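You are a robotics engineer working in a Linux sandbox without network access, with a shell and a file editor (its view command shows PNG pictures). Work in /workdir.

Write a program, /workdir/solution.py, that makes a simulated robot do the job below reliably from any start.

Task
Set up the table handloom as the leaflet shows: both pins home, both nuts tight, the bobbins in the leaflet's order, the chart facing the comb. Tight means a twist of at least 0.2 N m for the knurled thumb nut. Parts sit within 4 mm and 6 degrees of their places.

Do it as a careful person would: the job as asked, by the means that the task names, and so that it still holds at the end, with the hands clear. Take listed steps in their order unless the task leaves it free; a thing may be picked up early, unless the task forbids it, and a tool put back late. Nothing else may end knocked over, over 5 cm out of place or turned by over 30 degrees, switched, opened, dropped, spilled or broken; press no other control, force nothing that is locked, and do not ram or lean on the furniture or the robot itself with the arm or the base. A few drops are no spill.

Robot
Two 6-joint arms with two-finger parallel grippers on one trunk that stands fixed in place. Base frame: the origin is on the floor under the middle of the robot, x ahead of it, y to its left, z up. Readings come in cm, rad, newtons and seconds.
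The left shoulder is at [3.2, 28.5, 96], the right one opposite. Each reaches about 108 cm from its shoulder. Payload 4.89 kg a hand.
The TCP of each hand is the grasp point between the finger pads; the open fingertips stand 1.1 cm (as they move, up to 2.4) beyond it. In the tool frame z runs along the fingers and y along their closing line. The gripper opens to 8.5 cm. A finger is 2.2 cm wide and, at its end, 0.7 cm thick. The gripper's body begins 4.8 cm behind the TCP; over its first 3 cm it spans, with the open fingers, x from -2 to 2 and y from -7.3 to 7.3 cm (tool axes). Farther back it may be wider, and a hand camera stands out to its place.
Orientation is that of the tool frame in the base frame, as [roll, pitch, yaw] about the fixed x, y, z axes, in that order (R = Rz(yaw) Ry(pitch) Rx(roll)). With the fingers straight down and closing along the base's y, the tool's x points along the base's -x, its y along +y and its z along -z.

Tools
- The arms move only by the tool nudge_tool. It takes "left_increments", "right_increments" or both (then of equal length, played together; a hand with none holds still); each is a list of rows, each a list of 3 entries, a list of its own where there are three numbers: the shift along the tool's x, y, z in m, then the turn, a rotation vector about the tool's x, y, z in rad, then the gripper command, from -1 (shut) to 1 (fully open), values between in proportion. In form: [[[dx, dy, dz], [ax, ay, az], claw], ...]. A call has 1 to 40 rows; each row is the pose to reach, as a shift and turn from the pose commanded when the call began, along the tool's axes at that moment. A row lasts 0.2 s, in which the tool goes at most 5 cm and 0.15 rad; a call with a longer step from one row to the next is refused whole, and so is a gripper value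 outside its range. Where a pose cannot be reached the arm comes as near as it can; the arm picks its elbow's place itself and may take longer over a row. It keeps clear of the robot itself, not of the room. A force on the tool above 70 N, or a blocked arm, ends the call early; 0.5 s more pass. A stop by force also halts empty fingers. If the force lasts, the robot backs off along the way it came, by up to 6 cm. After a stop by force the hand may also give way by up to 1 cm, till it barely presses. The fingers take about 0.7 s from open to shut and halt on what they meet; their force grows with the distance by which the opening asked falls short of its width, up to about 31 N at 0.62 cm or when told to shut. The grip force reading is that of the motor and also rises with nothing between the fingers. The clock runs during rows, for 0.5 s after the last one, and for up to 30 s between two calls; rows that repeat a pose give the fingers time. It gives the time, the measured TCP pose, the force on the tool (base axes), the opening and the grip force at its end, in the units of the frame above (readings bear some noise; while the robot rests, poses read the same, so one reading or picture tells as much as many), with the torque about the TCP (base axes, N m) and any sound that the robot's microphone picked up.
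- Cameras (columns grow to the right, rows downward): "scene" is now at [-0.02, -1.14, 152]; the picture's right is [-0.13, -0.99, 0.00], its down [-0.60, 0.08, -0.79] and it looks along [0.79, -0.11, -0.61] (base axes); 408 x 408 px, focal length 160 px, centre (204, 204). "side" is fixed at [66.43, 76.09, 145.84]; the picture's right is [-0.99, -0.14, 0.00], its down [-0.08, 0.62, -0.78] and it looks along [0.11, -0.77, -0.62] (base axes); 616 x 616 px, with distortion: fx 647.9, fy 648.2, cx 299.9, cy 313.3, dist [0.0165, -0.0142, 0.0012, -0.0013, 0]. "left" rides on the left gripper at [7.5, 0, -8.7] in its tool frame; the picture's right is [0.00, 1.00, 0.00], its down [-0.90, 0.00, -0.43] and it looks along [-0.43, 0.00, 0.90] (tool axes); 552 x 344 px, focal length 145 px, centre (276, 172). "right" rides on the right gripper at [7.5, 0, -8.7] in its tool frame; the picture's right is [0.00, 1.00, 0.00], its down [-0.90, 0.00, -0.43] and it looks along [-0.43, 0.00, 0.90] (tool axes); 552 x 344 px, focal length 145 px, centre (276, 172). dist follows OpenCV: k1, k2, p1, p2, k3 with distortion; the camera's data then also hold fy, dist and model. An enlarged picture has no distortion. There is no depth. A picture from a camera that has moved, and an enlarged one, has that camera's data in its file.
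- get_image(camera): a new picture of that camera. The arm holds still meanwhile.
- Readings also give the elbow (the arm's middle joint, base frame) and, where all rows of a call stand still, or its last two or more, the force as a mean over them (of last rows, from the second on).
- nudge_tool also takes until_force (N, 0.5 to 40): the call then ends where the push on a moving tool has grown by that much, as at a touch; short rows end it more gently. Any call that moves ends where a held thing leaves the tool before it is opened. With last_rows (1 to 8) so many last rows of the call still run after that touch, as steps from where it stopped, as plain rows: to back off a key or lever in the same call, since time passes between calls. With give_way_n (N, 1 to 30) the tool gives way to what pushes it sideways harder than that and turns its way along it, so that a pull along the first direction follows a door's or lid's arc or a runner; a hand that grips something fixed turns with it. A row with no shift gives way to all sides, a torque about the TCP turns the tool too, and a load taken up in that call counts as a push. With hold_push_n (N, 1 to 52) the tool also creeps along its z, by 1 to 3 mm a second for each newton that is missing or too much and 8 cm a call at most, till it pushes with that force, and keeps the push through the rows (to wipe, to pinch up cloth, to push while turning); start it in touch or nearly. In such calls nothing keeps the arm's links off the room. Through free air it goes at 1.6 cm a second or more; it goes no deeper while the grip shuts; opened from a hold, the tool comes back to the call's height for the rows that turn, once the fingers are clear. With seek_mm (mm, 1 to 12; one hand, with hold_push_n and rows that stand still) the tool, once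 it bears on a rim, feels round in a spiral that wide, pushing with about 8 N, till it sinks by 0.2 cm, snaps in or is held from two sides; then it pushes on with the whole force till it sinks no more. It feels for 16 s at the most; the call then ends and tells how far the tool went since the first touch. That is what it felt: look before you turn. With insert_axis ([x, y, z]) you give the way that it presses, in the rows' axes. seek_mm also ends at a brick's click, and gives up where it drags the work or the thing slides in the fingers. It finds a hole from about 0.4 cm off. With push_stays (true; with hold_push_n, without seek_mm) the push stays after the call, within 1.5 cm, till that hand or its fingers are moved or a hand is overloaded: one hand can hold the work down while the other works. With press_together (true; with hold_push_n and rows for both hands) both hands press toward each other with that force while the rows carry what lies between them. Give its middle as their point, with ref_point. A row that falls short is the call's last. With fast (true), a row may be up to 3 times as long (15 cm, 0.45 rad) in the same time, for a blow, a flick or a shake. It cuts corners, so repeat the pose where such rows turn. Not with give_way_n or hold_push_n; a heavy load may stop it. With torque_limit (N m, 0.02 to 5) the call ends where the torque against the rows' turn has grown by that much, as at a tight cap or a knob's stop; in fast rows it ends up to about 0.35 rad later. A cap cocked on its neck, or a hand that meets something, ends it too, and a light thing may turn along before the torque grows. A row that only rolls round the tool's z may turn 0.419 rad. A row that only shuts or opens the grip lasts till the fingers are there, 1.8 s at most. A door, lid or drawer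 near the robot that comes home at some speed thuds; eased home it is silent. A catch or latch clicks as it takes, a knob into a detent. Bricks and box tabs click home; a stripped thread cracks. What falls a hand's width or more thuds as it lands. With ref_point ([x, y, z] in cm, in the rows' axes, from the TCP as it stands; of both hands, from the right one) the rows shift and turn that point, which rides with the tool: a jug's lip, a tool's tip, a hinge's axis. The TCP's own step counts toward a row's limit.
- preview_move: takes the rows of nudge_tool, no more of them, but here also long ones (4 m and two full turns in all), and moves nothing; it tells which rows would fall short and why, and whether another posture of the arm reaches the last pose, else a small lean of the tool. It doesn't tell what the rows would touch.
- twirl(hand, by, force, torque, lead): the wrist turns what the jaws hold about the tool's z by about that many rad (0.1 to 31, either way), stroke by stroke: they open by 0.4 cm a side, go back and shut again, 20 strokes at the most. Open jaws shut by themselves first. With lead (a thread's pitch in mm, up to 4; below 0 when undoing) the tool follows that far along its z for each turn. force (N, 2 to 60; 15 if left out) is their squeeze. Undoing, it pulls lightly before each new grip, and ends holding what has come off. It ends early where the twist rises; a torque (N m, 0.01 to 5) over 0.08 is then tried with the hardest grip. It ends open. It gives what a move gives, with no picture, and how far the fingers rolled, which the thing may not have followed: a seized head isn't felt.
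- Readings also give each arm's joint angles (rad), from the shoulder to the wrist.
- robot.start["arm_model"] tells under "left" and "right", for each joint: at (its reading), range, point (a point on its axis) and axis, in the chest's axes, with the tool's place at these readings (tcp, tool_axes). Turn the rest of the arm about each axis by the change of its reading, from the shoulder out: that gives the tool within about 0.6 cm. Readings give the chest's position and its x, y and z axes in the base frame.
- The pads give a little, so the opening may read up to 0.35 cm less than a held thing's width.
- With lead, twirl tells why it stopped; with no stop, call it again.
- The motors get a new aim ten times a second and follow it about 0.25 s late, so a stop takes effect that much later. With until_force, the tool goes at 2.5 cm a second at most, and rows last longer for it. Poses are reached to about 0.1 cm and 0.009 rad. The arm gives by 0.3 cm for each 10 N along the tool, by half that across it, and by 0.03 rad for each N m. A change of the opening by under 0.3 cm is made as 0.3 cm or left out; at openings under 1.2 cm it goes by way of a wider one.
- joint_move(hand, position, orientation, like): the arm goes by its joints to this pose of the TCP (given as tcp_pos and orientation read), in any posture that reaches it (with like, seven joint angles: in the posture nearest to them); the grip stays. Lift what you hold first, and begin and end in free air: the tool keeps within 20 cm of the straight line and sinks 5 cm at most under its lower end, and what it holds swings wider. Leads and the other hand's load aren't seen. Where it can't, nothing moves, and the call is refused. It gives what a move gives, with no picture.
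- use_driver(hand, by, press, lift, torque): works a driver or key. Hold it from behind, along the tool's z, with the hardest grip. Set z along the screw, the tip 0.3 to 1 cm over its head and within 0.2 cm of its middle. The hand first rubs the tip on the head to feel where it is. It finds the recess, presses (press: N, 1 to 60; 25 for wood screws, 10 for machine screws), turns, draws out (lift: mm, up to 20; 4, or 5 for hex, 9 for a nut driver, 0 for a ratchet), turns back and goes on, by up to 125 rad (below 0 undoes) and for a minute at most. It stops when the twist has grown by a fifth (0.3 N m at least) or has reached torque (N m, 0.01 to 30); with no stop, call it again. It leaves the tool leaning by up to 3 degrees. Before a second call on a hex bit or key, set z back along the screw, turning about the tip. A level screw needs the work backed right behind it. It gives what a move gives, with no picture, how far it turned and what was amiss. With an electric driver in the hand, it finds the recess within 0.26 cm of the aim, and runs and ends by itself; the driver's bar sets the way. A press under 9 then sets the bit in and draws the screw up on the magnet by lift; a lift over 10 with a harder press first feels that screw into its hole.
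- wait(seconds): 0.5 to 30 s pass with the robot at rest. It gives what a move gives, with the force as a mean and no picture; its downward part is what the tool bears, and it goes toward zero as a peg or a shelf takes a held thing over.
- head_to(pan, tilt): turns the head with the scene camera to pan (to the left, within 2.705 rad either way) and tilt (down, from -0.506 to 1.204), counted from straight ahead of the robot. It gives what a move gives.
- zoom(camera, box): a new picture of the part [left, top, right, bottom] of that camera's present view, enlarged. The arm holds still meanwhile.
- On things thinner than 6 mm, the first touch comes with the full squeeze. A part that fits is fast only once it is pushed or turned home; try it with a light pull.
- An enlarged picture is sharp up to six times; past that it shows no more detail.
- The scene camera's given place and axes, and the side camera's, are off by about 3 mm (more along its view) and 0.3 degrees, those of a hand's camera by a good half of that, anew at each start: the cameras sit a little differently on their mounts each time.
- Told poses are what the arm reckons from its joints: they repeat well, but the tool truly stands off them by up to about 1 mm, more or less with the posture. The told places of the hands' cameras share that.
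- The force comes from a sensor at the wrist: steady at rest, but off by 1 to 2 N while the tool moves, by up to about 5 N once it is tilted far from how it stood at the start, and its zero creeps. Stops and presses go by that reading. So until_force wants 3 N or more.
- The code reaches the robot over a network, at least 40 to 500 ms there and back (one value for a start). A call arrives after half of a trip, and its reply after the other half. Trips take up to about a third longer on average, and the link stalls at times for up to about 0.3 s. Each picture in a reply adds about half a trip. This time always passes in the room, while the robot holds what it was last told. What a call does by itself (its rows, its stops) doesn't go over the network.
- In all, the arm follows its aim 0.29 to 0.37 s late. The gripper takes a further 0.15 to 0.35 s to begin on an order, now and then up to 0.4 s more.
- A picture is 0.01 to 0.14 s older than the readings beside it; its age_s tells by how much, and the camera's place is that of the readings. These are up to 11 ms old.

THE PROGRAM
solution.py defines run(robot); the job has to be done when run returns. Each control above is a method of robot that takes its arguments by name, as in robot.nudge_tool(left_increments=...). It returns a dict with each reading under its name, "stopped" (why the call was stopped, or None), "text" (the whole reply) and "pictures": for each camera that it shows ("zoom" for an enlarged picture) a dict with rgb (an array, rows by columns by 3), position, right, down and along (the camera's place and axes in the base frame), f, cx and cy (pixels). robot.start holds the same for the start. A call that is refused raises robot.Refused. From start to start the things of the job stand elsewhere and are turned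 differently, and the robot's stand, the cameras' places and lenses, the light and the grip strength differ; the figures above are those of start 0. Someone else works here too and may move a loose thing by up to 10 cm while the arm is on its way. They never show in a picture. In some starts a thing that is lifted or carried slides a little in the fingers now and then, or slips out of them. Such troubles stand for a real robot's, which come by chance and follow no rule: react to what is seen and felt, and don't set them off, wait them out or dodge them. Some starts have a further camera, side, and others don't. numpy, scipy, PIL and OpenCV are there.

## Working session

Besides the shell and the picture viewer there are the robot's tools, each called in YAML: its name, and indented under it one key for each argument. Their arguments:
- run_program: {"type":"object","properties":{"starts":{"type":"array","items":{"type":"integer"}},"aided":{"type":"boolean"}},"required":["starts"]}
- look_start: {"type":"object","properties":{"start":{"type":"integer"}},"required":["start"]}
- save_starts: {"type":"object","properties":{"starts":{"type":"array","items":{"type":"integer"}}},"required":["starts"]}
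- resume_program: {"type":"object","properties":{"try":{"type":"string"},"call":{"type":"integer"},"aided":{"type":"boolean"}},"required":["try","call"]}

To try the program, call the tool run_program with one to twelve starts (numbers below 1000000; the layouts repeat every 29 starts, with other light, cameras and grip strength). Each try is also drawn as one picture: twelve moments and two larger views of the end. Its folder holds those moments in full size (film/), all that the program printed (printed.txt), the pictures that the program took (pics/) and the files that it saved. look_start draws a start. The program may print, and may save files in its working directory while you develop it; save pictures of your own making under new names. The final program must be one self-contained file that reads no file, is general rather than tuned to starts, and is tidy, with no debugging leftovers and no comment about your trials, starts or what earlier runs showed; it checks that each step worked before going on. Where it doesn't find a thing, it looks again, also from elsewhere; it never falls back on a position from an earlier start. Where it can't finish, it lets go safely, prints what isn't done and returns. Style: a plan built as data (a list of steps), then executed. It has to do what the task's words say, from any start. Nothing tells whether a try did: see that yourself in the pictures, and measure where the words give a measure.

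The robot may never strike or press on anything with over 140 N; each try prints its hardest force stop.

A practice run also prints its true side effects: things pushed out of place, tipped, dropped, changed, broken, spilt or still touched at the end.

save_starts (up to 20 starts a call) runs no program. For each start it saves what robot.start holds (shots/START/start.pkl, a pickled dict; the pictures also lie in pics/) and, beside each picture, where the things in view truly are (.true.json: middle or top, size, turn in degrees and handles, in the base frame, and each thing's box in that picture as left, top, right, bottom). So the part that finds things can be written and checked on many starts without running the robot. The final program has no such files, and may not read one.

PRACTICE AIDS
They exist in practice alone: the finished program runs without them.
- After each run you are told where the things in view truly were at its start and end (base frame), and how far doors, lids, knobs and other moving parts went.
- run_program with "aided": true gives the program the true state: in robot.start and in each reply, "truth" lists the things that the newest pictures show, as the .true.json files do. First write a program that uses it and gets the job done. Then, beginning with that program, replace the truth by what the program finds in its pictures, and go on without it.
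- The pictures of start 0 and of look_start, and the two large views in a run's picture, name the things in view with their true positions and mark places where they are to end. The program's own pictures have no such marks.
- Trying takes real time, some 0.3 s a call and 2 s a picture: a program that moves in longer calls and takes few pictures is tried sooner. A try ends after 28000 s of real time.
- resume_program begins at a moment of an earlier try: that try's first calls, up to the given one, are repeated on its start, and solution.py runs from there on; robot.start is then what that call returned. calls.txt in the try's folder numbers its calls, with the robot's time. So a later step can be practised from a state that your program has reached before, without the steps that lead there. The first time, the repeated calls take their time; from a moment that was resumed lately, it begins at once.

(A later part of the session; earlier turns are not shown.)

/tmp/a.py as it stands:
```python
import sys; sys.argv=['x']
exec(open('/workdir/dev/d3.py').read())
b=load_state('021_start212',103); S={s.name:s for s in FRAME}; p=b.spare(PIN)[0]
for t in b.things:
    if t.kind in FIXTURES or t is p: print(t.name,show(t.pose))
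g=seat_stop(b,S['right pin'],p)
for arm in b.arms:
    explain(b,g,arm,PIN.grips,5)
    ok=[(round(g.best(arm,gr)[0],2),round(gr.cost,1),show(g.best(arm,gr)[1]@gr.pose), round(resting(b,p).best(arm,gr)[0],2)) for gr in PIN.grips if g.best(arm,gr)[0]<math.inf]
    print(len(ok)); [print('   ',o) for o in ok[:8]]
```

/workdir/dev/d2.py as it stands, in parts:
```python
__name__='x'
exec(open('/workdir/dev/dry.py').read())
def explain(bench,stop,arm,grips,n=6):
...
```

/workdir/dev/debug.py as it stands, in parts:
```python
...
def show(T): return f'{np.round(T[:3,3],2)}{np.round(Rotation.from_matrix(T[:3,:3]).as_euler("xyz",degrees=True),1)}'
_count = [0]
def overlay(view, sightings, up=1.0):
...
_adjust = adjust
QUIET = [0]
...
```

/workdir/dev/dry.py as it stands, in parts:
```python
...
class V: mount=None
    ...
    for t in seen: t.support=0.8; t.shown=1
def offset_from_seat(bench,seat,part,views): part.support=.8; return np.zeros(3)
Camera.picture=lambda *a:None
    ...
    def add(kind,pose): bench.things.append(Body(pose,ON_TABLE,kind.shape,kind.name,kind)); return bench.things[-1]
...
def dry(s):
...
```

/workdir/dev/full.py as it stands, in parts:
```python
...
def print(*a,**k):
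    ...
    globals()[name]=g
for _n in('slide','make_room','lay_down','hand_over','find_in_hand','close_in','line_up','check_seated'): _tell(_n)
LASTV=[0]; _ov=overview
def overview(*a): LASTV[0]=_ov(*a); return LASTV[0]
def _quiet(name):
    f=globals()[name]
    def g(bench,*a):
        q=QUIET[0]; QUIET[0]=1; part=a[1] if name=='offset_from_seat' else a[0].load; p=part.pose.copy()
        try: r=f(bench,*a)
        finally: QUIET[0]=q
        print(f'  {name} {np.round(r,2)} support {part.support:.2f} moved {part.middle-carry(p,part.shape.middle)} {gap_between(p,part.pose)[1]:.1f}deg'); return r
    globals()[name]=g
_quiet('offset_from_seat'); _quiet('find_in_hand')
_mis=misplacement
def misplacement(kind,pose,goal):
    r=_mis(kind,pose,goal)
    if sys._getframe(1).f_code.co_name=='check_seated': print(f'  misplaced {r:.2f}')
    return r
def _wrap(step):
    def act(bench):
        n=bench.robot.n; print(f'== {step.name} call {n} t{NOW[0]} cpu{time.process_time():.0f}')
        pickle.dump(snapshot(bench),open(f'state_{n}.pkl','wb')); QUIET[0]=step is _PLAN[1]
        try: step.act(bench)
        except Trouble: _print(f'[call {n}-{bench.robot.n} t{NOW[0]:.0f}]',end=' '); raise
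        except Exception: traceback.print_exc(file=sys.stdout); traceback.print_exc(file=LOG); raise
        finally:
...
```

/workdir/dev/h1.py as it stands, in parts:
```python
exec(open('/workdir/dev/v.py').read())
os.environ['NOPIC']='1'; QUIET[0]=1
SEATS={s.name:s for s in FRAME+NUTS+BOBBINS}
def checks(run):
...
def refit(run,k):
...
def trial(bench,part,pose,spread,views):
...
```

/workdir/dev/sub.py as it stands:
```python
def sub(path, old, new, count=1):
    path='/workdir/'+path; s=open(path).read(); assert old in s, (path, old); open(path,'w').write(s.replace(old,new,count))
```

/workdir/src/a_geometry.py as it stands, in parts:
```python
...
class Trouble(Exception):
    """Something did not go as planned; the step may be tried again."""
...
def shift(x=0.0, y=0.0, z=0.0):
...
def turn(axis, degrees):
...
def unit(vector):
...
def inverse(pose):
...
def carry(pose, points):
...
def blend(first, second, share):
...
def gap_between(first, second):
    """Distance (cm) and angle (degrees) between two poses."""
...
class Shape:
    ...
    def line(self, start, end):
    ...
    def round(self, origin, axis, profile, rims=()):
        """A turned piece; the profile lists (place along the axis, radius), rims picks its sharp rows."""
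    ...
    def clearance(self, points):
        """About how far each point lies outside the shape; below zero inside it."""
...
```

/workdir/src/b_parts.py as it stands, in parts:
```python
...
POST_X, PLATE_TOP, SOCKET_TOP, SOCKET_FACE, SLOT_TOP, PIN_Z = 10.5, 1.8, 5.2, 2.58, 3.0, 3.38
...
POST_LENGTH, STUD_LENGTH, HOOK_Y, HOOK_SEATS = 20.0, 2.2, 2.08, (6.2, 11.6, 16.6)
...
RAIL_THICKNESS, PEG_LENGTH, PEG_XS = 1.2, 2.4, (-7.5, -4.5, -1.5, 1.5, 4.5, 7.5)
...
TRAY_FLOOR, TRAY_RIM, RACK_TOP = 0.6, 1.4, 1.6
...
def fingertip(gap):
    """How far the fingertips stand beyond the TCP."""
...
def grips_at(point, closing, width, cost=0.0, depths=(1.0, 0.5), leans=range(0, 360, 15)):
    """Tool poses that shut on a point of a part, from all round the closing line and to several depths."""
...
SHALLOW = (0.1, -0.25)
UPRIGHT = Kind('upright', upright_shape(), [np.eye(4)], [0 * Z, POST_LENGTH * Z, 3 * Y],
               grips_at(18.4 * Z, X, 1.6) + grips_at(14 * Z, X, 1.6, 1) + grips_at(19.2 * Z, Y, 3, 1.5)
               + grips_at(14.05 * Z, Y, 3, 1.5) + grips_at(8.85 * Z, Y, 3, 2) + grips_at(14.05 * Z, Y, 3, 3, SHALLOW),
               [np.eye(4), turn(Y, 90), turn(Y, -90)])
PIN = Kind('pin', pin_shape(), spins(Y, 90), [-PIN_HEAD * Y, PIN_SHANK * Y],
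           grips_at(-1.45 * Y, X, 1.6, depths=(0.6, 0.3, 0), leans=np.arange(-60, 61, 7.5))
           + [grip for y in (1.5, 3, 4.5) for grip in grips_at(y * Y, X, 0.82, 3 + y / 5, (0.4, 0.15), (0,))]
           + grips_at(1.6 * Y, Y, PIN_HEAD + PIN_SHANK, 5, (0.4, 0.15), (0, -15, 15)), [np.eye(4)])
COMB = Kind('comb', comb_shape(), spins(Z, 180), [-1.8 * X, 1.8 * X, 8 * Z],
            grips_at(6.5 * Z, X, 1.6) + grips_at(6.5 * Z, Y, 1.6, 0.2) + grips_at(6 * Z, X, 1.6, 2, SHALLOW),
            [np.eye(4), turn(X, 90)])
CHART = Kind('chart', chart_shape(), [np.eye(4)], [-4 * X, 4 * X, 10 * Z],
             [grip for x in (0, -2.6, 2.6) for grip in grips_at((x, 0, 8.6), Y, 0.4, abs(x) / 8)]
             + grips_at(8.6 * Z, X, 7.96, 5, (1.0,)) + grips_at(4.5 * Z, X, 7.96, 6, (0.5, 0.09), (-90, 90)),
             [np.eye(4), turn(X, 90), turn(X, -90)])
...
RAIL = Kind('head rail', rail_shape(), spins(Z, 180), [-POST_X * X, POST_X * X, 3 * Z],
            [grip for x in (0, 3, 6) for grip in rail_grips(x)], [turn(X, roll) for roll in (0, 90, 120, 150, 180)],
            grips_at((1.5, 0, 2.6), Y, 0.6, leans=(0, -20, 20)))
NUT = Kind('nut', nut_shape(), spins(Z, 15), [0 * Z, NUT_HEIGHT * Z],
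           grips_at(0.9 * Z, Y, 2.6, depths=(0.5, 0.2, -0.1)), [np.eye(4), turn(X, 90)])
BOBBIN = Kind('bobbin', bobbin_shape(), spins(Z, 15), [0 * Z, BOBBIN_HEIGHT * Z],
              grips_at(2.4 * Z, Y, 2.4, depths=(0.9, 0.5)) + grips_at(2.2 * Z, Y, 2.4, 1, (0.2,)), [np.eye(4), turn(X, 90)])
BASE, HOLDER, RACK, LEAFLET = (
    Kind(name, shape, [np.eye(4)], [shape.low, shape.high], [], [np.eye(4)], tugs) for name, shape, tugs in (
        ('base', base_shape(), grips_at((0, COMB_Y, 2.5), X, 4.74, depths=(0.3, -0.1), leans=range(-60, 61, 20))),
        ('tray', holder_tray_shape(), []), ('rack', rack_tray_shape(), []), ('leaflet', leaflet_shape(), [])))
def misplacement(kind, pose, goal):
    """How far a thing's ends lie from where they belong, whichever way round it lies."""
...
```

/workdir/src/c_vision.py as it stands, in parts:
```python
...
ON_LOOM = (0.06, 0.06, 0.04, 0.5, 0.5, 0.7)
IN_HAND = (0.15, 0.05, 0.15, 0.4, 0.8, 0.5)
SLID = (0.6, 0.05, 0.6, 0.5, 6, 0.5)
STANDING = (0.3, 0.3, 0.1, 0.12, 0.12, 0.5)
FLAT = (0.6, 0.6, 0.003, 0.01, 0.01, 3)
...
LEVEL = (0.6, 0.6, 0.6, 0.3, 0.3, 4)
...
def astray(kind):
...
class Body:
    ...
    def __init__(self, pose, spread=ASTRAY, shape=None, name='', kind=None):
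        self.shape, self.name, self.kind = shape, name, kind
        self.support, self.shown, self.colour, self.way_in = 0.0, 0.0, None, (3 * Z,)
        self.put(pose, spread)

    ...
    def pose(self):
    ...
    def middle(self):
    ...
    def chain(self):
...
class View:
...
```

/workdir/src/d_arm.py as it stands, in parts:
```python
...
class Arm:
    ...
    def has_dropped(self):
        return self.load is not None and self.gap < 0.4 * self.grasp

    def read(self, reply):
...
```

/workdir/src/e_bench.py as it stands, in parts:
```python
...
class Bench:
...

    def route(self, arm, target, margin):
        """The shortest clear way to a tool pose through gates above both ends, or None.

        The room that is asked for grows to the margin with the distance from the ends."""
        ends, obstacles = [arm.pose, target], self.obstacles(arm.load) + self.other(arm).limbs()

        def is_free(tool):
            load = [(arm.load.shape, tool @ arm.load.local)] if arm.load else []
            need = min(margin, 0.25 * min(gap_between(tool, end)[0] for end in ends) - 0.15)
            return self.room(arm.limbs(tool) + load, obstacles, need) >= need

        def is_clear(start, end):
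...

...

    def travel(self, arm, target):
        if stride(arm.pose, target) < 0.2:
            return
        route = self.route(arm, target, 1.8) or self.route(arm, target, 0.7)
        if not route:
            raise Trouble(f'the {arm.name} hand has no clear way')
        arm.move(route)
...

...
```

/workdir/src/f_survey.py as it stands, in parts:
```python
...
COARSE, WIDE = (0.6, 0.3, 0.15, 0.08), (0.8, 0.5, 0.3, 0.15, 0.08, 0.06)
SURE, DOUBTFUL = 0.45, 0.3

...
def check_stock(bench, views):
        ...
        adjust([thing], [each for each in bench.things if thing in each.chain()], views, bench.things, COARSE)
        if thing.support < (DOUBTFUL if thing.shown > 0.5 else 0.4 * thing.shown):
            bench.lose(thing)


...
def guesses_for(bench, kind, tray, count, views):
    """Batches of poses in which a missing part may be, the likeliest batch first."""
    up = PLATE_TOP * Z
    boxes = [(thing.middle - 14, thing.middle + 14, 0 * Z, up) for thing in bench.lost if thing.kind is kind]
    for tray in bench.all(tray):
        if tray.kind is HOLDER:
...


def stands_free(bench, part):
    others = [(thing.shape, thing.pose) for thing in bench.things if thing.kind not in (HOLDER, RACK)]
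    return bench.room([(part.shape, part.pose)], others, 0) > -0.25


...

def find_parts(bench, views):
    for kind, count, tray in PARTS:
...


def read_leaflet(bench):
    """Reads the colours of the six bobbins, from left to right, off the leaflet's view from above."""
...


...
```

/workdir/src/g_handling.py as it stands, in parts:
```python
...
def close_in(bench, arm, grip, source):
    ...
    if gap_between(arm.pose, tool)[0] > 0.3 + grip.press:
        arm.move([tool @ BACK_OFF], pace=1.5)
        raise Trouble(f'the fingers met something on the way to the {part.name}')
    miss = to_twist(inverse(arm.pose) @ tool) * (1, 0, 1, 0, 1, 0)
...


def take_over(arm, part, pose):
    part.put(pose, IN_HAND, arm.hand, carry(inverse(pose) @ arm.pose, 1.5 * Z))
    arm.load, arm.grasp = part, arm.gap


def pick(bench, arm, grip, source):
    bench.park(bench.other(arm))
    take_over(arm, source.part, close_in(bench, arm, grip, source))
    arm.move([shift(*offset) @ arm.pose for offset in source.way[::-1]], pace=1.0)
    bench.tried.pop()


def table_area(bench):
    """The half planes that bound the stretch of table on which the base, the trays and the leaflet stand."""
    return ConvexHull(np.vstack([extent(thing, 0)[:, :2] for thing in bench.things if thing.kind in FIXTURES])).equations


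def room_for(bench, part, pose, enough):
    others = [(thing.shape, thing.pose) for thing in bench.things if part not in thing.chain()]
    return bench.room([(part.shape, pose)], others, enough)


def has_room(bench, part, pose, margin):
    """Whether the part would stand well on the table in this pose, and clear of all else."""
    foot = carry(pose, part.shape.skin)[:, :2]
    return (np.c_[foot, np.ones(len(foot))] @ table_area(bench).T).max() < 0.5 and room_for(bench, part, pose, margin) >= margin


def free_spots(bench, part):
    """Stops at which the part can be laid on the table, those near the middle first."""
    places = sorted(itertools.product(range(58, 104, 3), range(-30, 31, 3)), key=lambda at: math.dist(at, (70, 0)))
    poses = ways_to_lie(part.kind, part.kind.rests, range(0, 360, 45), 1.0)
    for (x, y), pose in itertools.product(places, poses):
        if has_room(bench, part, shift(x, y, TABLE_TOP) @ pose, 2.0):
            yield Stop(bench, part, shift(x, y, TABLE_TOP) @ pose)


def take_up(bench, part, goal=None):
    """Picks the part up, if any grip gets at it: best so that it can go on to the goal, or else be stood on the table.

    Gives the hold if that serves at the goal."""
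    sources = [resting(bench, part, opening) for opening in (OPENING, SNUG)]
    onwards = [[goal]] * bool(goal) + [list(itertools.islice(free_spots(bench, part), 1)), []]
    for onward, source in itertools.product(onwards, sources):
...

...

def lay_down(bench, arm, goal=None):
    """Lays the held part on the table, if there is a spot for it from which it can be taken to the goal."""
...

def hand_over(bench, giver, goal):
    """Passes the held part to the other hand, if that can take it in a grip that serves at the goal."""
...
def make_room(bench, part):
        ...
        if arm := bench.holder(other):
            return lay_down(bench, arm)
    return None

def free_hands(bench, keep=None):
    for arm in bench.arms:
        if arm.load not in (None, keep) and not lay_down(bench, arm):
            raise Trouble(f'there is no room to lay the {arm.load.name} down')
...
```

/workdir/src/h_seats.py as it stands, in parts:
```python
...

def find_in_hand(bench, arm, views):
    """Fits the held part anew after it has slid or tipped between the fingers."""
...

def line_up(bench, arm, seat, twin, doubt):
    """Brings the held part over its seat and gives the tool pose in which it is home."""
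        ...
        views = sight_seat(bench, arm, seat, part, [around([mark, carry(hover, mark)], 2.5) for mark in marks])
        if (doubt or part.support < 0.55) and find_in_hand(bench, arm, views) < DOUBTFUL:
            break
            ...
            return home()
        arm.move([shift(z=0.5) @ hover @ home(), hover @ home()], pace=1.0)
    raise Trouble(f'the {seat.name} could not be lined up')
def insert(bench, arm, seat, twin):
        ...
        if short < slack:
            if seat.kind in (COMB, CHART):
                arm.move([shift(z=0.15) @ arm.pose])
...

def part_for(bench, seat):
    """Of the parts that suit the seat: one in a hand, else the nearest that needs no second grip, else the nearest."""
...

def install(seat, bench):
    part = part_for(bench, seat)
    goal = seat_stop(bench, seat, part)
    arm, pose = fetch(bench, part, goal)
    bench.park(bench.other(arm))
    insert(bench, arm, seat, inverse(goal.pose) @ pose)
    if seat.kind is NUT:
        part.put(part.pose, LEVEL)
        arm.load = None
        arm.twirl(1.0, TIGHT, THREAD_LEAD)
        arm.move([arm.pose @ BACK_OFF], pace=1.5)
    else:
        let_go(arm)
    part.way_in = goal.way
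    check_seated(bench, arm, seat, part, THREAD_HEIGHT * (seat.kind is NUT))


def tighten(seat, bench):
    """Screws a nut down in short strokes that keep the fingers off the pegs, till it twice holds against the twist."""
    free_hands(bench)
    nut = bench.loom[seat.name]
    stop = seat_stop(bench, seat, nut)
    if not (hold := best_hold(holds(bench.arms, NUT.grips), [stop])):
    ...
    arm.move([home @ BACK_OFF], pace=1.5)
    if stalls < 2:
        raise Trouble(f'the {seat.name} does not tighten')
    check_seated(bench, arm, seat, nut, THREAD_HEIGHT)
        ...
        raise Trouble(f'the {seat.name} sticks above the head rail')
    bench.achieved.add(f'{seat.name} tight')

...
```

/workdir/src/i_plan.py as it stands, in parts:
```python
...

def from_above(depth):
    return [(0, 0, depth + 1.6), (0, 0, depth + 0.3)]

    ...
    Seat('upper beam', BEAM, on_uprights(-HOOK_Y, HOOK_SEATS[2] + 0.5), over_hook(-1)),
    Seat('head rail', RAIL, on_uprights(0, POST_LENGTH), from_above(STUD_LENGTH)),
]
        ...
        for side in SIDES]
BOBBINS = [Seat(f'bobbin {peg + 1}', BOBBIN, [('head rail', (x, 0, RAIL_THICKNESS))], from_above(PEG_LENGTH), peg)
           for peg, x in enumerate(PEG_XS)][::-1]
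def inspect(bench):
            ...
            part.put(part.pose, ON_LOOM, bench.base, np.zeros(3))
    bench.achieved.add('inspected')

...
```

View /workdir/v/a.png

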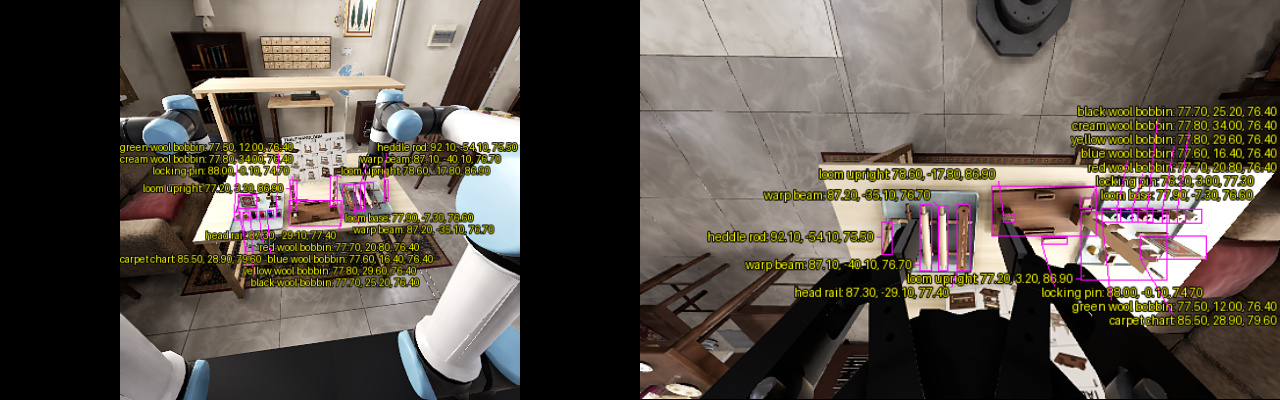

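```bash
cd /workdir; cp -r src bak/src_0340; cat > /tmp/e.py <<'E'
import sys; sys.path.insert(0,'/workdir/dev')
from sub import sub
B,C,D,Eb,F,G,H,I=['src/'+n+'.py' for n in 'b_parts c_vision d_arm e_bench f_survey g_handling h_seats i_plan'.split()]
# deeper grips
sub(B,"grips_at(18.4 * Z, X, 1.6) + grips_at(14 * Z, X, 1.6, 1) + grips_at(19.2 * Z, Y, 3, 1.5)\n",
      "grips_at(17.4 * Z, X, 1.6) + grips_at(18.4 * Z, X, 1.6, 0.6) + grips_at(14 * Z, X, 1.6, 1)\n               + grips_at(19.2 * Z, Y, 3, 1.5)")
sub(B,"1.5)               + grips_at(14.05 * Z, Y, 3, 1.5) + grips_at(8.85 * Z, Y, 3, 2) + grips","1.5) + grips_at(14.05 * Z, Y, 3, 1.5) + grips_at(8.85 * Z, Y, 3, 2)\n               + grips")
sub(B,"grips_at(6.5 * Z, X, 1.6) + grips_at(6.5 * Z, Y, 1.6, 0.2) + grips_at(6 * Z, X, 1.6, 2, SHALLOW),",
      "grips_at(5.8 * Z, X, 1.6) + grips_at(5.8 * Z, Y, 1.6, 0.2) + grips_at(6.8 * Z, X, 1.6, 0.6)\n            + grips_at(6 * Z, X, 1.6, 2, SHALLOW),")
sub(B,"[grip for x in (0, -2.6, 2.6) for grip in grips_at((x, 0, 8.6), Y, 0.4, abs(x) / 8)]",
      "[grip for x in (0, -2.6, 2.6) for grip in grips_at((x, 0, 8.4), Y, 0.4, abs(x) / 8, (2, 1.2, 0.5))]")
sub(B,"grips_at(2.4 * Z, Y, 2.4, depths=(0.9, 0.5)) + grips_at(2.2 * Z, Y, 2.4, 1, (0.2,)), [np.eye(4), turn(X, 90)])",
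      "grips_at(2.2 * Z, Y, 2.4, depths=(1.4, 0.9, 0.5, 0.2)), [np.eye(4), turn(X, 90)])")
# spreads
sub(C,"SLID = (0.6, 0.05, 0.6, 0.5, 6, 0.5)\n","ROLLED = (0.15, 0.05, 0.15, 1.5, 0.8, 5)\nSLID = (0.4, 0.05, 0.4, 0.5, 4, 0.5)\n")
sub(C,"self.support, self.shown, self.colour, self.way_in = 0.0, 0.0, None, (3 * Z,)\n",
      "self.support, self.shown, self.colour, self.elusive = 0.0, 0.0, None, False\n        self.way_in, self.origin, self.goal = (3 * Z,), None, None\n")
sub(D,"self.gap < 0.4 * self.grasp\n","self.gap < min(0.4 * self.grasp, 0.3)\n")
# escape
sub(Eb,'''    def route(self, arm, target, margin):''','''    def room_around(self, arm, tool, enough):
        """The room, up to enough, that an arm and its load would have in a tool pose."""
        load = [(arm.load.shape, tool @ arm.load.local)] if arm.load else []
        return self.room(arm.limbs(tool) + load, self.obstacles(arm.load) + self.other(arm).limbs(), enough)

    def route(self, arm, target, margin):''')
sub(Eb,'''        ends, obstacles = [arm.pose, target], self.obstacles(arm.load) + self.other(arm).limbs()

        def is_free(tool):
            load = [(arm.load.shape, tool @ arm.load.local)] if arm.load else []
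            need = min(margin, 0.25 * min(gap_between(tool, end)[0] for end in ends) - 0.15)
            return self.room(arm.limbs(tool) + load, obstacles, need) >= need
''','''        ends = [arm.pose, target]

        def is_free(tool):
            need = min(margin, 0.25 * min(gap_between(tool, end)[0] for end in ends) - 0.15)
            return self.room_around(arm, tool, need) >= need
''')
sub(Eb,'''    def travel(self, arm, target):
        if stride(arm.pose, target) < 0.2:
            return
        route = self.route(arm, target, 1.8) or self.route(arm, target, 0.7)
        if not route:
''','''    def back_out(self, arm):
        """Feels the hand out of a tight place, by the straight way that has the most room."""
        def roominess(end):
            return sum(self.room_around(arm, blend(arm.pose, end, share), 1) for share in (0.15, 0.3, 0.5, 0.75, 1))

        ways = [arm.pose @ shift(z=-6)] + [shift(*6 * unit(way)) @ arm.pose for way in (Z, Z - X, -X, Z + Y, Z - Y)]
        arm.move([max(filter(arm.posture, ways), key=roominess, default=ways[0])], pace=0.5, until_force=8)

    def travel(self, arm, target):
        if stride(arm.pose, target) < 0.2:
            return
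        route = self.route(arm, target, 1.8) or self.route(arm, target, 0.7)
        if not route and self.room_around(arm, arm.pose, 2) < 2:
            self.back_out(arm)
            route = self.route(arm, target, 0.7)
        if not route:
''')
# survey
sub(F,"SURE, DOUBTFUL = 0.45, 0.3","CERTAIN, SURE, DOUBTFUL = 0.56, 0.45, 0.3")
sub(F,'''        if thing.support < (DOUBTFUL if thing.shown > 0.5 else 0.4 * thing.shown):''',
'''        if thing.support < (CERTAIN if thing.elusive else min(DOUBTFUL, 0.4 * thing.shown)):''')
sub(F,'''    up = PLATE_TOP * Z
    boxes = [(thing.middle - 14, thing.middle + 14, 0 * Z, up) for thing in bench.lost if thing.kind is kind]
''','''    up, lost = PLATE_TOP * Z, [thing for thing in bench.lost if thing.kind is kind]
    yield [pose for thing in lost for pose in (thing.origin, thing.goal) if pose is not None], astray(kind)
    boxes = [(thing.middle - 14, thing.middle + 14, 0 * Z, up) for thing in lost]
''')
sub(F,'''def stands_free(bench, part):
    others = [(thing.shape, thing.pose) for thing in bench.things if thing.kind not in (HOLDER, RACK)]
    return bench.room([(part.shape, part.pose)], others, 0) > -0.25
''','''def is_plausible(bench, part):
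    """Whether a part in this pose would be clear of the others and have something under it."""
    others = [(thing.shape, thing.pose) for thing in bench.things if thing.kind not in (HOLDER, RACK)]
    in_seat = part.kind in (RAIL, NUT, BOBBIN, PIN) and any(
        thing.goal is not None and misplacement(part.kind, part.pose, thing.goal) < 1 for thing in bench.lost)
    return in_seat or (bench.room([(part.shape, part.pose)], others, 0) > -0.25
                       and bench.room([(part.shape, shift(z=-0.6) @ part.pose)], bench.obstacles(), 0.2) < 0.2)
''')
s=open('/workdir/'+F).read(); a=s.index('def find_parts'); b=s.index('def read_leaflet')
s=s[:a]+'''def enlist(bench, candidates, count, least, views):
    """Counts the candidates that the pictures bear out to the things on the bench, till there are enough."""
    for part in candidates:
        if len(bench.all(part.kind)) < count and part.support > least and is_plausible(bench, part):
            if part.kind is CHART:
                turn_print_out(part, views)
            if part.kind is BOBBIN:
                wool = carry(part.pose, [point + height * Z for point in ring(0.8) for height in (1.5, 2.5, 3.5)])
                part.colour = np.nanmedian([hue(view, wool, bench.things) for view in views], axis=0)
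            if part.kind is not BOBBIN or np.isfinite(part.colour).all():
                bench.things.append(part)


def find_parts(bench, views):
    """Searches ever farther for each missing part; short of a certain find, takes the best that has not eluded a hand."""
    def merit(part):
        eluded = any(thing.elusive and np.linalg.norm(thing.middle - part.middle) < 2 for thing in bench.lost)
        return part.support - 0.1 * eluded

    for kind, count, tray in PARTS:
        batches, candidates = guesses_for(bench, kind, tray, count, views), []
        while len(bench.all(kind)) < count and (batch := next(batches, None)):
            found = fitted(bench, kind, *batch, views)
            enlist(bench, found, count, CERTAIN, views)
            candidates += found
        enlist(bench, sorted(candidates, key=merit, reverse=True), count, SURE, views)


'''+s[b:]; open('/workdir/'+F,'w').write(s)
E
python3 /tmp/e.py; grep -n "grips_at(17.4" -A4 src/b_parts.py
```

```text
207:               grips_at(17.4 * Z, X, 1.6) + grips_at(18.4 * Z, X, 1.6, 0.6) + grips_at(14 * Z, X, 1.6, 1)
208-               + grips_at(19.2 * Z, Y, 3, 1.5) + grips_at(14.05 * Z, Y, 3, 1.5) + grips_at(8.85 * Z, Y, 3, 2)
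209-               + grips_at(14.05 * Z, Y, 3, 3, SHALLOW),
210-               [np.eye(4), turn(Y, 90), turn(Y, -90)])
211-PIN = Kind('pin', pin_shape(), spins(Y, 90), [-PIN_HEAD * Y, PIN_SHANK * Y],
```

```bash
cd /workdir; cat > /tmp/e.py <<'E'
import sys; sys.path.insert(0,'/workdir/dev')
from sub import sub
B,C,D,Eb,F,G,H,I=['src/'+n+'.py' for n in 'b_parts c_vision d_arm e_bench f_survey g_handling h_seats i_plan'.split()]
def between(path,a,b,new):
    s=open('/workdir/'+path).read(); i=s.index(a); j=s.index(b,i) if b else len(s); open('/workdir/'+path,'w').write(s[:i]+new+s[j:])
between(F,'def is_plausible','def hue','''def is_plausible(bench, part):
    """Whether a part in this pose would be in its seat or clear of the others, and have something under it."""
    goals = [thing.goal for thing in bench.lost if thing.kind is part.kind and thing.goal is not None]
    seated = any(misplacement(part.kind, part.pose, goal) < 1 for goal in goals)
    others = bench.all(part.kind) if seated else [thing for thing in bench.things if thing.kind not in (HOLDER, RACK)]
    borne = part.support > CERTAIN or bench.room([(part.shape, shift(z=-1) @ part.pose)], bench.obstacles(), 0.2) < 0.2
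    return borne and bench.room([(part.shape, part.pose)], [(other.shape, other.pose) for other in others], 0) > -0.25


''')
sub(G,'''        arm.move([tool @ BACK_OFF], pace=1.5)
        raise Trouble(f'the fingers met''','''        arm.move([tool @ BACK_OFF, stand_off(arm, tool)], pace=1.5)
        raise Trouble(f'the fingers met''')
between(G,'def take_over','def table_area','''def take_over(arm, part, pose):
    part.put(pose, ROLLED if part.kind is COMB else IN_HAND, arm.hand, carry(inverse(pose) @ arm.pose, 1.5 * Z))
    arm.load, arm.grasp = part, arm.gap


def find_in_hand(bench, arm, views, thorough=False):
    """Fits the held part anew, for it may have slid down between the fingers or, after a knock, tipped there."""
    part, pinch = arm.load, arm.pose @ shift(z=1.5)
    before, spread = part.pose, np.maximum(SLID, ROLLED if part.kind is COMB else IN_HAND)
    pads = carry(arm.pose, [(x, 0, fingertip(arm.gap) - z) for x in (-1, 0, 1) for z in (0.1, 1, 2, 3)])
    adjust([part], [part], views, bench.things)
    thorough = thorough or part.support < CERTAIN
    found = [(part.support + 0.04, part.support, part.pose)]
    tips = (-12, -6, 0, 6, 12) if thorough and part.shape.reach > 3 else [0]
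    for drop, tip in itertools.product(np.arange(-0.7 * thorough, 3.6, 0.7), tips):
        pose = pinch @ shift(*-drop * pinch[2, :3] * (1, 0, 1)) @ turn(Y, tip) @ inverse(pinch) @ before
        if part.shape.clearance(carry(inverse(pose), pads)).min() < 0.1:
            part.put(pose, spread, arm.hand, part.pivot)
            adjust([part], [part], views, bench.things, (0.4, 0.2, 0.08, 0.04))
            found.append((part.support, part.support, part.pose))
    _, part.support, pose = max(found, key=lambda entry: entry[0])
    take_over(arm, part, pose)


def pick(bench, arm, grip, source):
    """Takes the part and lifts it clear: farther if it has slid, and not at all if the fingers have lost their place."""
    part = source.part
    bench.park(bench.other(arm))
    take_over(arm, part, close_in(bench, arm, grip, source))
    tool, part.origin, part.elusive = arm.pose, part.pose, False
    arm.move([shift(*offset) @ tool for offset in source.way[::-1]], pace=1.0)
    if arm.gap < arm.grasp - 0.4:
        arm.move([shift(*offset) @ tool for offset in [*source.way[1:], 0 * Z]], pace=0.5, until_force=4)
        let_go(arm)
        part.put(part.origin, astray(part.kind))
        raise Trouble(f'the {part.name} slid through the fingers')
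    bench.tried.pop()
    if np.ptp(carry(part.pose, part.shape.skin)[:, 2]) > 3:
        region, expected = np.vstack([extent(part, 1), extent(part, 1) - 2.5 * Z]), part.middle
        find_in_hand(bench, arm, bench.look(arm, [region]) + bench.watch(arm, region))
        if (sag := expected[2] - part.middle[2]) > 0.4:
            arm.move([shift(z=sag) @ arm.pose], pace=1.0)


''')
between(G,'def free_spots','def take_up','''def fits_in_tray(bench, part, pose):
    """Whether the part would lie on the floor of the small parts' tray in this pose, and clear of all else."""
    def is_within(tray):
        foot = carry(inverse(tray.pose) @ pose, part.shape.skin)[:, :2]
        return (foot > tray.shape.low[:2] + 1.5).all() and (foot < tray.shape.high[:2] - 1.5).all()

    return any(map(is_within, bench.all(HOLDER))) and room_for(bench, part, shift(z=1.05) @ pose, 1) >= 1


def free_spots(bench, part):
    """Stops at which the part can be laid on the table or in the tray, those near the middle first."""
    places = sorted(itertools.product(range(58, 104, 3), range(-36, 37, 3)), key=lambda at: math.dist(at, (70, 0)))
    steady = part.kind.rests[1:] if part.kind in (COMB, CHART) else part.kind.rests
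    for (x, y), pose in itertools.product(places, ways_to_lie(part.kind, steady, range(0, 360, 45), 1.0)):
        pose = shift(x, y, TABLE_TOP) @ pose
        if fits_in_tray(bench, part, shift(z=TRAY_FLOOR) @ pose):
            yield Stop(bench, part, shift(z=TRAY_FLOOR) @ pose)
        elif has_room(bench, part, pose, 2.0):
            yield Stop(bench, part, pose)


''')
sub(G,'''    sources = [resting(bench, part, opening) for opening in (OPENING, SNUG)]
''','''    sources, part.elusive = [resting(bench, part, opening) for opening in (OPENING, SNUG)], True
''')
between(G,'def lay_down','def hand_over','''def set_down(bench, arm, spot):
    """Lowers the held part at a stop till it bears and lets it go, unless it is caught on the way; tells which."""
    part, pose = arm.load, spot.best(arm, arm.grip)[1]
    tool = pose @ arm.grip.pose
    bench.park(bench.other(arm))
    bench.travel(arm, shift(*spot.way[0]) @ tool)
    arm.move([shift(*offset) @ tool for offset in [*spot.way[1:], -0.15 * Z]], pace=0.5, until_force=4)
    if gap_between(arm.pose, tool)[0] > 0.8:
        arm.move([shift(*spot.way[0]) @ tool], pace=1.0)
        return False
    let_go(arm)
    part.put(pose, astray(part.kind))
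    part.way_in = spot.way
    return True


def lay_down(bench, arm, goal=None, back=False):
    """Puts the held part back if so told, or else on a free spot: one from which it can be taken to the goal, if any."""
    def serves(spot):
        return not goal or best_hold(holds(bench.arms, part.kind.grips), [goal, spot])

    part = arm.load
    spots = itertools.chain([Stop(bench, part, part.origin, part.way_in)] * back, itertools.islice(free_spots(bench, part), 300))
    spots = itertools.islice((spot for spot in spots if spot.best(arm, arm.grip)[0] < math.inf), 40)
    return any(set_down(bench, arm, spot) for spot in itertools.islice(filter(serves, spots), 3))


''')
sub(G,"if arm.load not in (None, keep) and not lay_down(bench, arm):","if arm.load not in (None, keep) and not lay_down(bench, arm, back=True):")
sub(I,"                lay_down(bench, arm)\n","                lay_down(bench, arm, back=True)\n")
between(H,'def find_in_hand','def line_up','')
between(H,'        if (doubt or part.support < 0.55)',"        arm.move([shift(z=0.5) @ hover",'''        find_in_hand(bench, arm, views, doubt)
        if part.support < DOUBTFUL:
            break
        doubt = False
        if misplacement(part.kind, part.pose, hover @ seat_pose(bench, seat) @ twin) < 0.45:
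            return home()
''')
between(H,'def offset_from_seat','def part_for','''def is_seated(bench, seat, part, views, benefit=0.04):
    """Fits the part in its seat, short of it, leaning there and anywhere near; tells whether it fits best in the seat.

    The seat has the benefit of the doubt, the more so against the loose fit, which is free to slide along the line of sight."""
    screwed_on = seat.kind is NUT and f'{seat.name} tight' not in bench.achieved
    home, found = seat_pose(bench, seat) @ shift(z=THREAD_HEIGHT * screwed_on), []
    outward = unit(seat_stop(bench, seat, part).way[-1])
    rivals = [shift(*reach * outward) @ home for reach in (0.5, 1.0, 1.6)]
    rivals += [home @ turn(X, lean) for lean in (-5, 5) if seat.kind in (COMB, CHART)]
    for pose, spread, handicap in [(part.pose, astray(part.kind), benefit + 0.1), (home, ON_LOOM, 0),
                                   *((rival, ON_LOOM, benefit) for rival in rivals)]:
        part.put(pose, spread, pivot=np.zeros(3) if spread is ON_LOOM else None)
        adjust([part], [part], views, bench.things, (0.15, 0.1, 0.06, 0.04))
        found.append((part.support - handicap, part.support, part.pose))
    _, part.support, pose = max(found, key=lambda entry: entry[0])
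    part.put(pose, astray(part.kind))
    if part.support < DOUBTFUL or np.linalg.norm(part.middle - carry(home, part.shape.middle)) > IN_PLACE:
        bench.loom.pop(seat.name, None)
        return False
    part.put(found[1][2], ON_LOOM, bench.base, np.zeros(3))
    bench.loom[seat.name] = part
    return True


def has_fallen_in(bench, seat):
    """Whether a part that got away has ended up in this seat."""
    for part in bench.spare(seat.kind) if seat.peg is None else bobbin_for(bench, seat.peg):
        if not bench.holder(part) and misplacement(part.kind, part.pose, seat_pose(bench, seat)) < 1:
            for arm in bench.arms:
                bench.park(arm)
            part.way_in = seat_stop(bench, seat, part).way
            return is_seated(bench, seat, part, sight_seat(bench, bench.arms[0], seat, part, [extent(part, 2)]), 0.0)
    return False


''')
between(H,'def install','def tighten','''def install(seat, bench):
    if has_fallen_in(bench, seat):
        return
    part = part_for(bench, seat)
    goal = seat_stop(bench, seat, part)
    part.goal = goal.pose
    arm, pose = fetch(bench, part, goal)
    bench.park(bench.other(arm))
    insert(bench, arm, seat, inverse(goal.pose) @ pose)
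    if seat.kind is NUT:
        part.put(part.pose, LEVEL)
        arm.load = None
        arm.twirl(1.0, TIGHT, THREAD_LEAD)
        arm.move([arm.pose @ BACK_OFF], pace=1.5)
    else:
        let_go(arm)
    part.way_in = goal.way
    if not is_seated(bench, seat, part, sight_seat(bench, arm, seat, part, [extent(part, 2)])):
        raise Trouble(f'the {seat.name} is not in its seat')


''')
between(H,"    if stalls < 2:\n","    bench.achieved.add(f'{seat.name} tight')",'''    nut.put(seat_pose(bench, seat) @ shift(z=max(height, 0)), ON_LOOM, bench.base, np.zeros(3))
    if stalls < 2:
        raise Trouble(f'the {seat.name} does not tighten')
    if height > IN_PLACE:
        raise Trouble(f'the {seat.name} sticks above the head rail')
''')
sub(I,'''def from_above(depth):
    return [(0, 0, depth + 1.6), (0, 0, depth + 0.3)]''','''def from_above(depth, clearance=3.6):
    return [(0, 0, depth + clearance), (0, 0, depth + 0.3)]''')
sub(I,"from_above(STUD_LENGTH))","from_above(STUD_LENGTH, 1.6))")
sub(I,"from_above(PEG_LENGTH), peg)","from_above(PEG_LENGTH, 2.2), peg)")
between(I,"        if seat.kind in (COMB, CHART):","    bench.achieved.add('inspected')",'''        if seat.kind in (COMB, CHART) and not is_seated(bench, seat, part, views, 0.1):
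            raise Trouble(f'the {seat.name} has tipped in its slot')
''')
sub('dev/full.py',"'line_up','check_seated')","'line_up','set_down')")
between('dev/full.py','def _quiet','def _wrap','''def _quiet(name):
    f=globals()[name]
    def g(bench,*a):
        q=QUIET[0]; QUIET[0]=1; part=a[1] if name=='is_seated' else a[0].load; p=part.pose.copy(); S=[]; global adjust; old=adjust
        def adjust(*x,**k): r=old(*x,**k); S.append(round(part.support,2)); LASTF[:]=[x[2],r]; return r
        try: r=f(bench,*a)
        finally: QUIET[0]=q; adjust=old
        print(f'  {name} {part.name} {r} support {part.support:.2f} moved {part.middle-carry(p,part.shape.middle)} {gap_between(p,part.pose)[1]:.1f}deg',np.array(S if len(S)<9 else [S[0],max(S)]))
        if name=='find_in_hand' and len(a)==2: adjust([],[part],a[1],bench.things,(0.04,)) if 0 else PIC(bench,part,a[1])
        return r
    globals()[name]=g
LASTF=[]
def PIC(bench,part,views):
    _count[0]+=1; r=[s for v in views for s in [Sighting(v,part,bench.things)] if len(s.points) and not s.match(0.04)]; print(f'  pic{_count[0]}')
    ims=[overlay(v,r) for v in views[:6]]; h=max(i.shape[0] for i in ims)
    cv2.imwrite(f'fit{_count[0]:03d}.jpg',np.hstack([np.pad(i,((0,h-i.shape[0]),(0,3),(0,0))) for i in ims])[...,::-1],[cv2.IMWRITE_JPEG_QUALITY,85])
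_quiet('is_seated'); _quiet('find_in_hand')
_bo=Bench.back_out
def _bo2(self,arm): print('! back out',arm.name,show(arm.pose)); _bo(self,arm)
Bench.back_out=_bo2
''')
sub('dev/dry.py',"def offset_from_seat(bench,seat,part,views): part.support=.8; return np.zeros(3)","""def is_seated(bench,seat,part,views,*a):
    part.support=.8; part.put(seat_pose(bench,seat)@shift(z=THREAD_HEIGHT*(seat.kind is NUT and f'{seat.name} tight' not in bench.achieved)),ON_LOOM,bench.base,np.zeros(3)); bench.loom[seat.name]=part; return True""")
E
python3 /tmp/e.py; nproc; (time python3 /tmp/a.py >/dev/null) 2>&1 | grep real; time python3 dev/d3.py 021_start212 103 3
```

```text
2
real	0m1.774s
  pick pin left w0.82 cost3.3 open1.4 [71.37 16.08 77.41][-179.9   -0.1  -90.9]
  lay_down left True;  pick pin left w1.6 cost0.6 open1.4 [73.   21.97 77.59][180.   22.5  90. ]

 ok put the right pin in place 5
  pick comb left w1.6 cost0.0 open1.4 [85.   15.44 81.72][179.9  15.  178.3]

 ok put the comb in place 2
  pick chart left w0.4 cost0.0 open1.4 [85.57 29.04 83.39][-179.8  -15.   -90.9]

 ok put the chart in place 2
real	0m10.044s
user	0m10.131s
sys	0m0.060s
```

```bash
cd /workdir; cat > dev/h2.py <<'E'
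__name__='x'
exec(open('/workdir/dev/h1.py').read())
for run in sys.argv[2:]:
    seen=Counter(); line=[]
    for name,k,insp in checks(run):
        if not re.search(sys.argv[1],name): continue
        seen[name]+=1
        if 'nut' in name and seen[name]>1: continue
        try: bench,views,free=refit(run,k)
        except Exception as e: print('skip',name,e); continue
        seat=SEATS[name]; part=bench.loom.get(name) if insp else free[1]; S=[]; old=adjust
        if part is None: continue
        def adjust(*x,**kw): r=_adjust(*x,**kw); S.append(part.support); return r
        ok=is_seated(bench,seat,part,views,*([0.1] if insp else [])); adjust=old
        m=S[1]-max(S[2:]); line.append(f"{name.replace(' ','')[:7]}{'I' if insp else ''} {m:+.2f}/{S[1]-S[0]:+.2f}{'' if ok else ' FAIL'}")
    print(run[4:],'; '.join(line),flush=True)
E
(python3 dev/h2.py . 021_start204 021_start209 021_start213 021_start207 > /tmp/o1 2>&1 &  python3 dev/h2.py . 021_start214 021_start216 021_start223 021_start215 > /tmp/o2 2>&1; wait); cat /tmp/o1 /tmp/o2
```

```text
start204 leftupr +0.30/+0.00; rightup +0.29/+0.00; leftpin +0.32/-0.01; rightpi +0.31/-0.06; comb +0.17/-0.01; chart +0.13/-0.01; lowerbe +0.32/+0.01; frontro +0.24/-0.01; backrod +0.26/+0.00; upperbe +0.32/+0.01; headrai +0.29/-0.00; leftnut +0.28/+0.00; rightnu +0.32/+0.00; bobbin6 +0.39/-0.00; bobbin5 +0.35/+0.01; bobbin4 +0.38/-0.00; bobbin3 +0.35/+0.01; bobbin2 +0.38/+0.01; bobbin1 +0.30/+0.00; chartI +0.07/+0.02; combI +0.21/-0.00
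start209 leftupr +0.22/+0.00; rightup +0.32/-0.00; leftpin +0.25/-0.01; rightpi +0.28/-0.12; rightpi +0.31/-0.07; comb +0.06/-0.02; chart +0.24/-0.01; lowerbe +0.22/-0.00; frontro +0.28/-0.00; backrod +0.26/-0.02; upperbe +0.19/-0.02; headrai +0.25/-0.00; leftnut +0.28/+0.00; rightnu +0.19/-0.01; bobbin6 +0.33/+0.01; bobbin5 +0.23/+0.00; bobbin4 +0.36/-0.01; bobbin3 +0.37/-0.01; bobbin2 +0.28/-0.01; bobbin1 +0.31/-0.02; chartI +0.08/+0.00; combI +0.17/-0.01; chart +0.20/-0.00; chartI +0.07/-0.00; combI +0.17/-0.01
start213 leftupr +0.28/-0.00; rightup +0.30/-0.00; leftpin +0.30/+0.00; rightpi +0.32/-0.05; comb +0.15/-0.02; chart +0.16/+0.06; lowerbe +0.20/+0.01; frontro +0.24/+0.01; backrod +0.26/-0.01; upperbe +0.20/+0.03; headrai +0.29/+0.00; leftnut +0.24/-0.00; rightnu +0.30/-0.00; bobbin6 +0.34/-0.01; bobbin5 +0.37/+0.00; bobbin4 +0.35/+0.01; bobbin3 +0.27/-0.01; bobbin2 +0.30/-0.01; bobbin1 +0.30/-0.01; chartI +0.04/+0.01; combI +0.11/-0.01
start207 leftupr +0.35/-0.00; rightup +0.31/+0.00; leftpin +0.25/-0.01; rightpi +0.19/-0.06; comb +0.18/-0.01; chart +0.15/+0.00; lowerbe +0.33/-0.02; frontro +0.22/-0.00; backrod +0.29/-0.01; upperbe +0.30/-0.01; headrai +0.32/-0.00; leftnut +0.29/+0.00; rightnu +0.35/+0.00; bobbin6 +0.37/-0.00; bobbin5 +0.38/+0.00; bobbin4 +0.41/+0.01; bobbin3 +0.42/-0.00; bobbin2 +0.38/-0.00; bobbin1 +0.38/-0.01; chartI +0.10/+0.00; combI +0.22/-0.00
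start214 leftupr +0.32/+0.00; rightup +0.34/-0.00; leftpin +0.27/-0.03; rightpi +0.30/-0.04; comb +0.17/-0.03; chart +0.09/-0.00; lowerbe +0.24/+0.00; frontro +0.33/+0.00; backrod +0.30/+0.00; upperbe +0.22/+0.00; headrai +0.23/+0.00; leftnut +0.33/+0.00; rightnu +0.26/+0.00; bobbin6 +0.39/-0.00; bobbin5 +0.41/-0.00; bobbin4 +0.27/+0.00; bobbin3 +0.34/-0.00; bobbin2 +0.31/+0.01; bobbin1 +0.32/-0.01; chartI +0.07/-0.00; combI +0.18/-0.01
start216 leftupr +0.32/-0.00; rightup +0.32/+0.00; leftpin +0.34/-0.00; rightpi +0.33/-0.05; comb +0.12/+0.00; chart +0.16/-0.00; lowerbe +0.20/-0.02; frontro +0.31/+0.02; backrod +0.30/-0.01; upperbe +0.29/+0.00; headrai +0.29/-0.00; leftnut +0.26/+0.00; rightnu +0.30/-0.00; bobbin6 +0.44/+0.00; bobbin5 +0.42/-0.01; bobbin4 +0.36/-0.01; bobbin3 +0.41/-0.01; bobbin2 +0.35/+0.02; bobbin1 +0.36/+0.00; chartI +0.06/-0.00; combI +0.15/+0.00
start223 leftupr +0.26/-0.01; rightup +0.31/+0.00; leftpin +0.28/-0.02; rightpi +0.39/-0.03; comb +0.22/-0.01; chart +0.17/+0.00; lowerbe +0.19/+0.01; frontro +0.24/+0.00; backrod +0.35/-0.01; upperbe +0.31/-0.00; headrai +0.29/-0.00; leftnut +0.22/-0.01; rightnu +0.34/-0.00; bobbin6 +0.34/-0.02; bobbin5 +0.18/+0.00; bobbin4 +0.17/-0.00; bobbin3 +0.34/-0.00; bobbin2 +0.32/-0.00; bobbin1 +0.17/-0.00; chartI +0.09/-0.01; combI +0.13/-0.01
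start215 leftupr +0.24/-0.00; rightup +0.31/+0.00; leftpin +0.37/-0.01; rightpi +0.33/-0.04; comb +0.19/-0.01; chart +0.15/-0.01; lowerbe +0.26/-0.01; frontro +0.30/-0.01; backrod +0.26/-0.01; upperbe +0.22/-0.00; headrai +0.30/-0.00; leftnut +0.30/-0.00; rightnu +0.27/+0.00; bobbin6 +0.34/-0.01; bobbin5 +0.39/+0.01; bobbin4 +0.20/+0.01; bobbin3 +0.39/-0.01; bobbin2 +0.15/-0.01; bobbin1 +0.30/-0.01; chartI +0.04/-0.05; combI +0.12/-0.01
```

```bash
cd /workdir; cat > /tmp/a.py <<'E'
__name__='x'
exec(open('/workdir/dev/h1.py').read())
for run in ['021_start204','021_start209','021_start213','021_start207']:
    for name,k,insp in checks(run):
        if 'pin' not in name: continue
        bench,views,free=refit(run,k); seat=SEATS[name]; part=free[1]; home=seat_pose(bench,seat); p0=part.pose.copy()
        lo=trial(bench,part,p0,astray(part.kind),views); a=inverse(home)@part.pose
        per=[round(float(np.mean(s.misses()[1])),2) for s in _adjust([part],[part],views,bench.things,(0.04,))]
        t=trial(bench,part,home,ON_LOOM,views); per2=[round(float(np.mean(s.misses()[1])),2) for s in _adjust([part],[part],views,bench.things,(0.04,))]
        print(run[4:],name,k,f'{lo:.2f}',show(a),per,f'| {t:.2f}',show(inverse(home)@part.pose),per2)
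E
python3 /tmp/a.py;  python3 - <<'E'
import cv2,numpy as np,re
L=open('/workdir/runs/021_start209/log.txt').read().split('\n')
i=[i for i,l in enumerate(L) if 'check_seated' in l and 'right pin' in l][0]; k=int(re.match(r'\s*fit(\d+)',L[i+1])[1])
a=cv2.imread(f'/workdir/runs/021_start209/fit{k:03d}.jpg'); cv2.imwrite('/workdir/v/a.png',a)
E
```

```text
start204 left pin 16 0.74 [-0.04 -0.03 -0.05][-0.5 -0.   0.3] [0.63, 0.81, 0.88] | 0.73 [-0.03 -0.03 -0.03][ 0.  0. -0.] [0.61, 0.81, 0.89]
start204 right pin 20 0.75 [-0.03  0.03 -0.18][ 0.4  3.  -1.6] [0.7, 0.81, 0.79] | 0.69 [-0.03 -0.03 -0.08][ 0.4  0.  -0.5] [0.66, 0.68, 0.75]
start209 left pin 13 0.64 [-0.07  0.02 -0.06][-0.4 -0.8  0.6] [0.64, 0.66, 0.74] | 0.63 [-0.05  0.01 -0.03][ 0.1 -0.1 -0.1] [0.62, 0.66, 0.74]
start209 right pin 19 0.78 [-0.01  0.09 -0.02][2.6 4.6 2.3] [0.71, 0.81] | 0.65 [ 0.01 -0.03 -0.01][0.  0.1 0.3] [0.64, 0.76]
start209 right pin 22 0.67 [ 0.09 -0.07 -0.14][ 0.1 -0.2 -0.3] [0.69, 0.73] | 0.60 [ 0.08 -0.08 -0.08][0.3 0.1 0.1] [0.6, 0.69]
start213 left pin 13 0.70 [ 0.01  0.02 -0.06][ 0.4 -0.3  1.1] [0.7, 0.71, 0.77] | 0.70 [ 0.04 -0.   -0.04][0.2 0.  0.2] [0.69, 0.72, 0.76]
start213 right pin 17 0.70 [-0.02  0.04 -0.14][-0.1  0.5 -1. ] [0.72, 0.69, 0.84] | 0.66 [-0.01 -0.   -0.07][ 0.2  0.  -0.4] [0.67, 0.65, 0.76]
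start207 left pin 15 0.69 [ 0.02 -0.03 -0.07][-0.6 -0.2  0.2] [0.69, 0.67, 0.77] | 0.68 [ 0.02 -0.03 -0.04][ 0.  -0.   0.1] [0.69, 0.66, 0.77]
start207 right pin 19 0.69 [-0.11  0.09 -0.22][0.8 3.4 0.2] [0.49, 0.87, 0.81] | 0.62 [-0.05  0.01 -0.09][ 0.3  0.  -0.1] [0.66, 0.6, 0.71]
```

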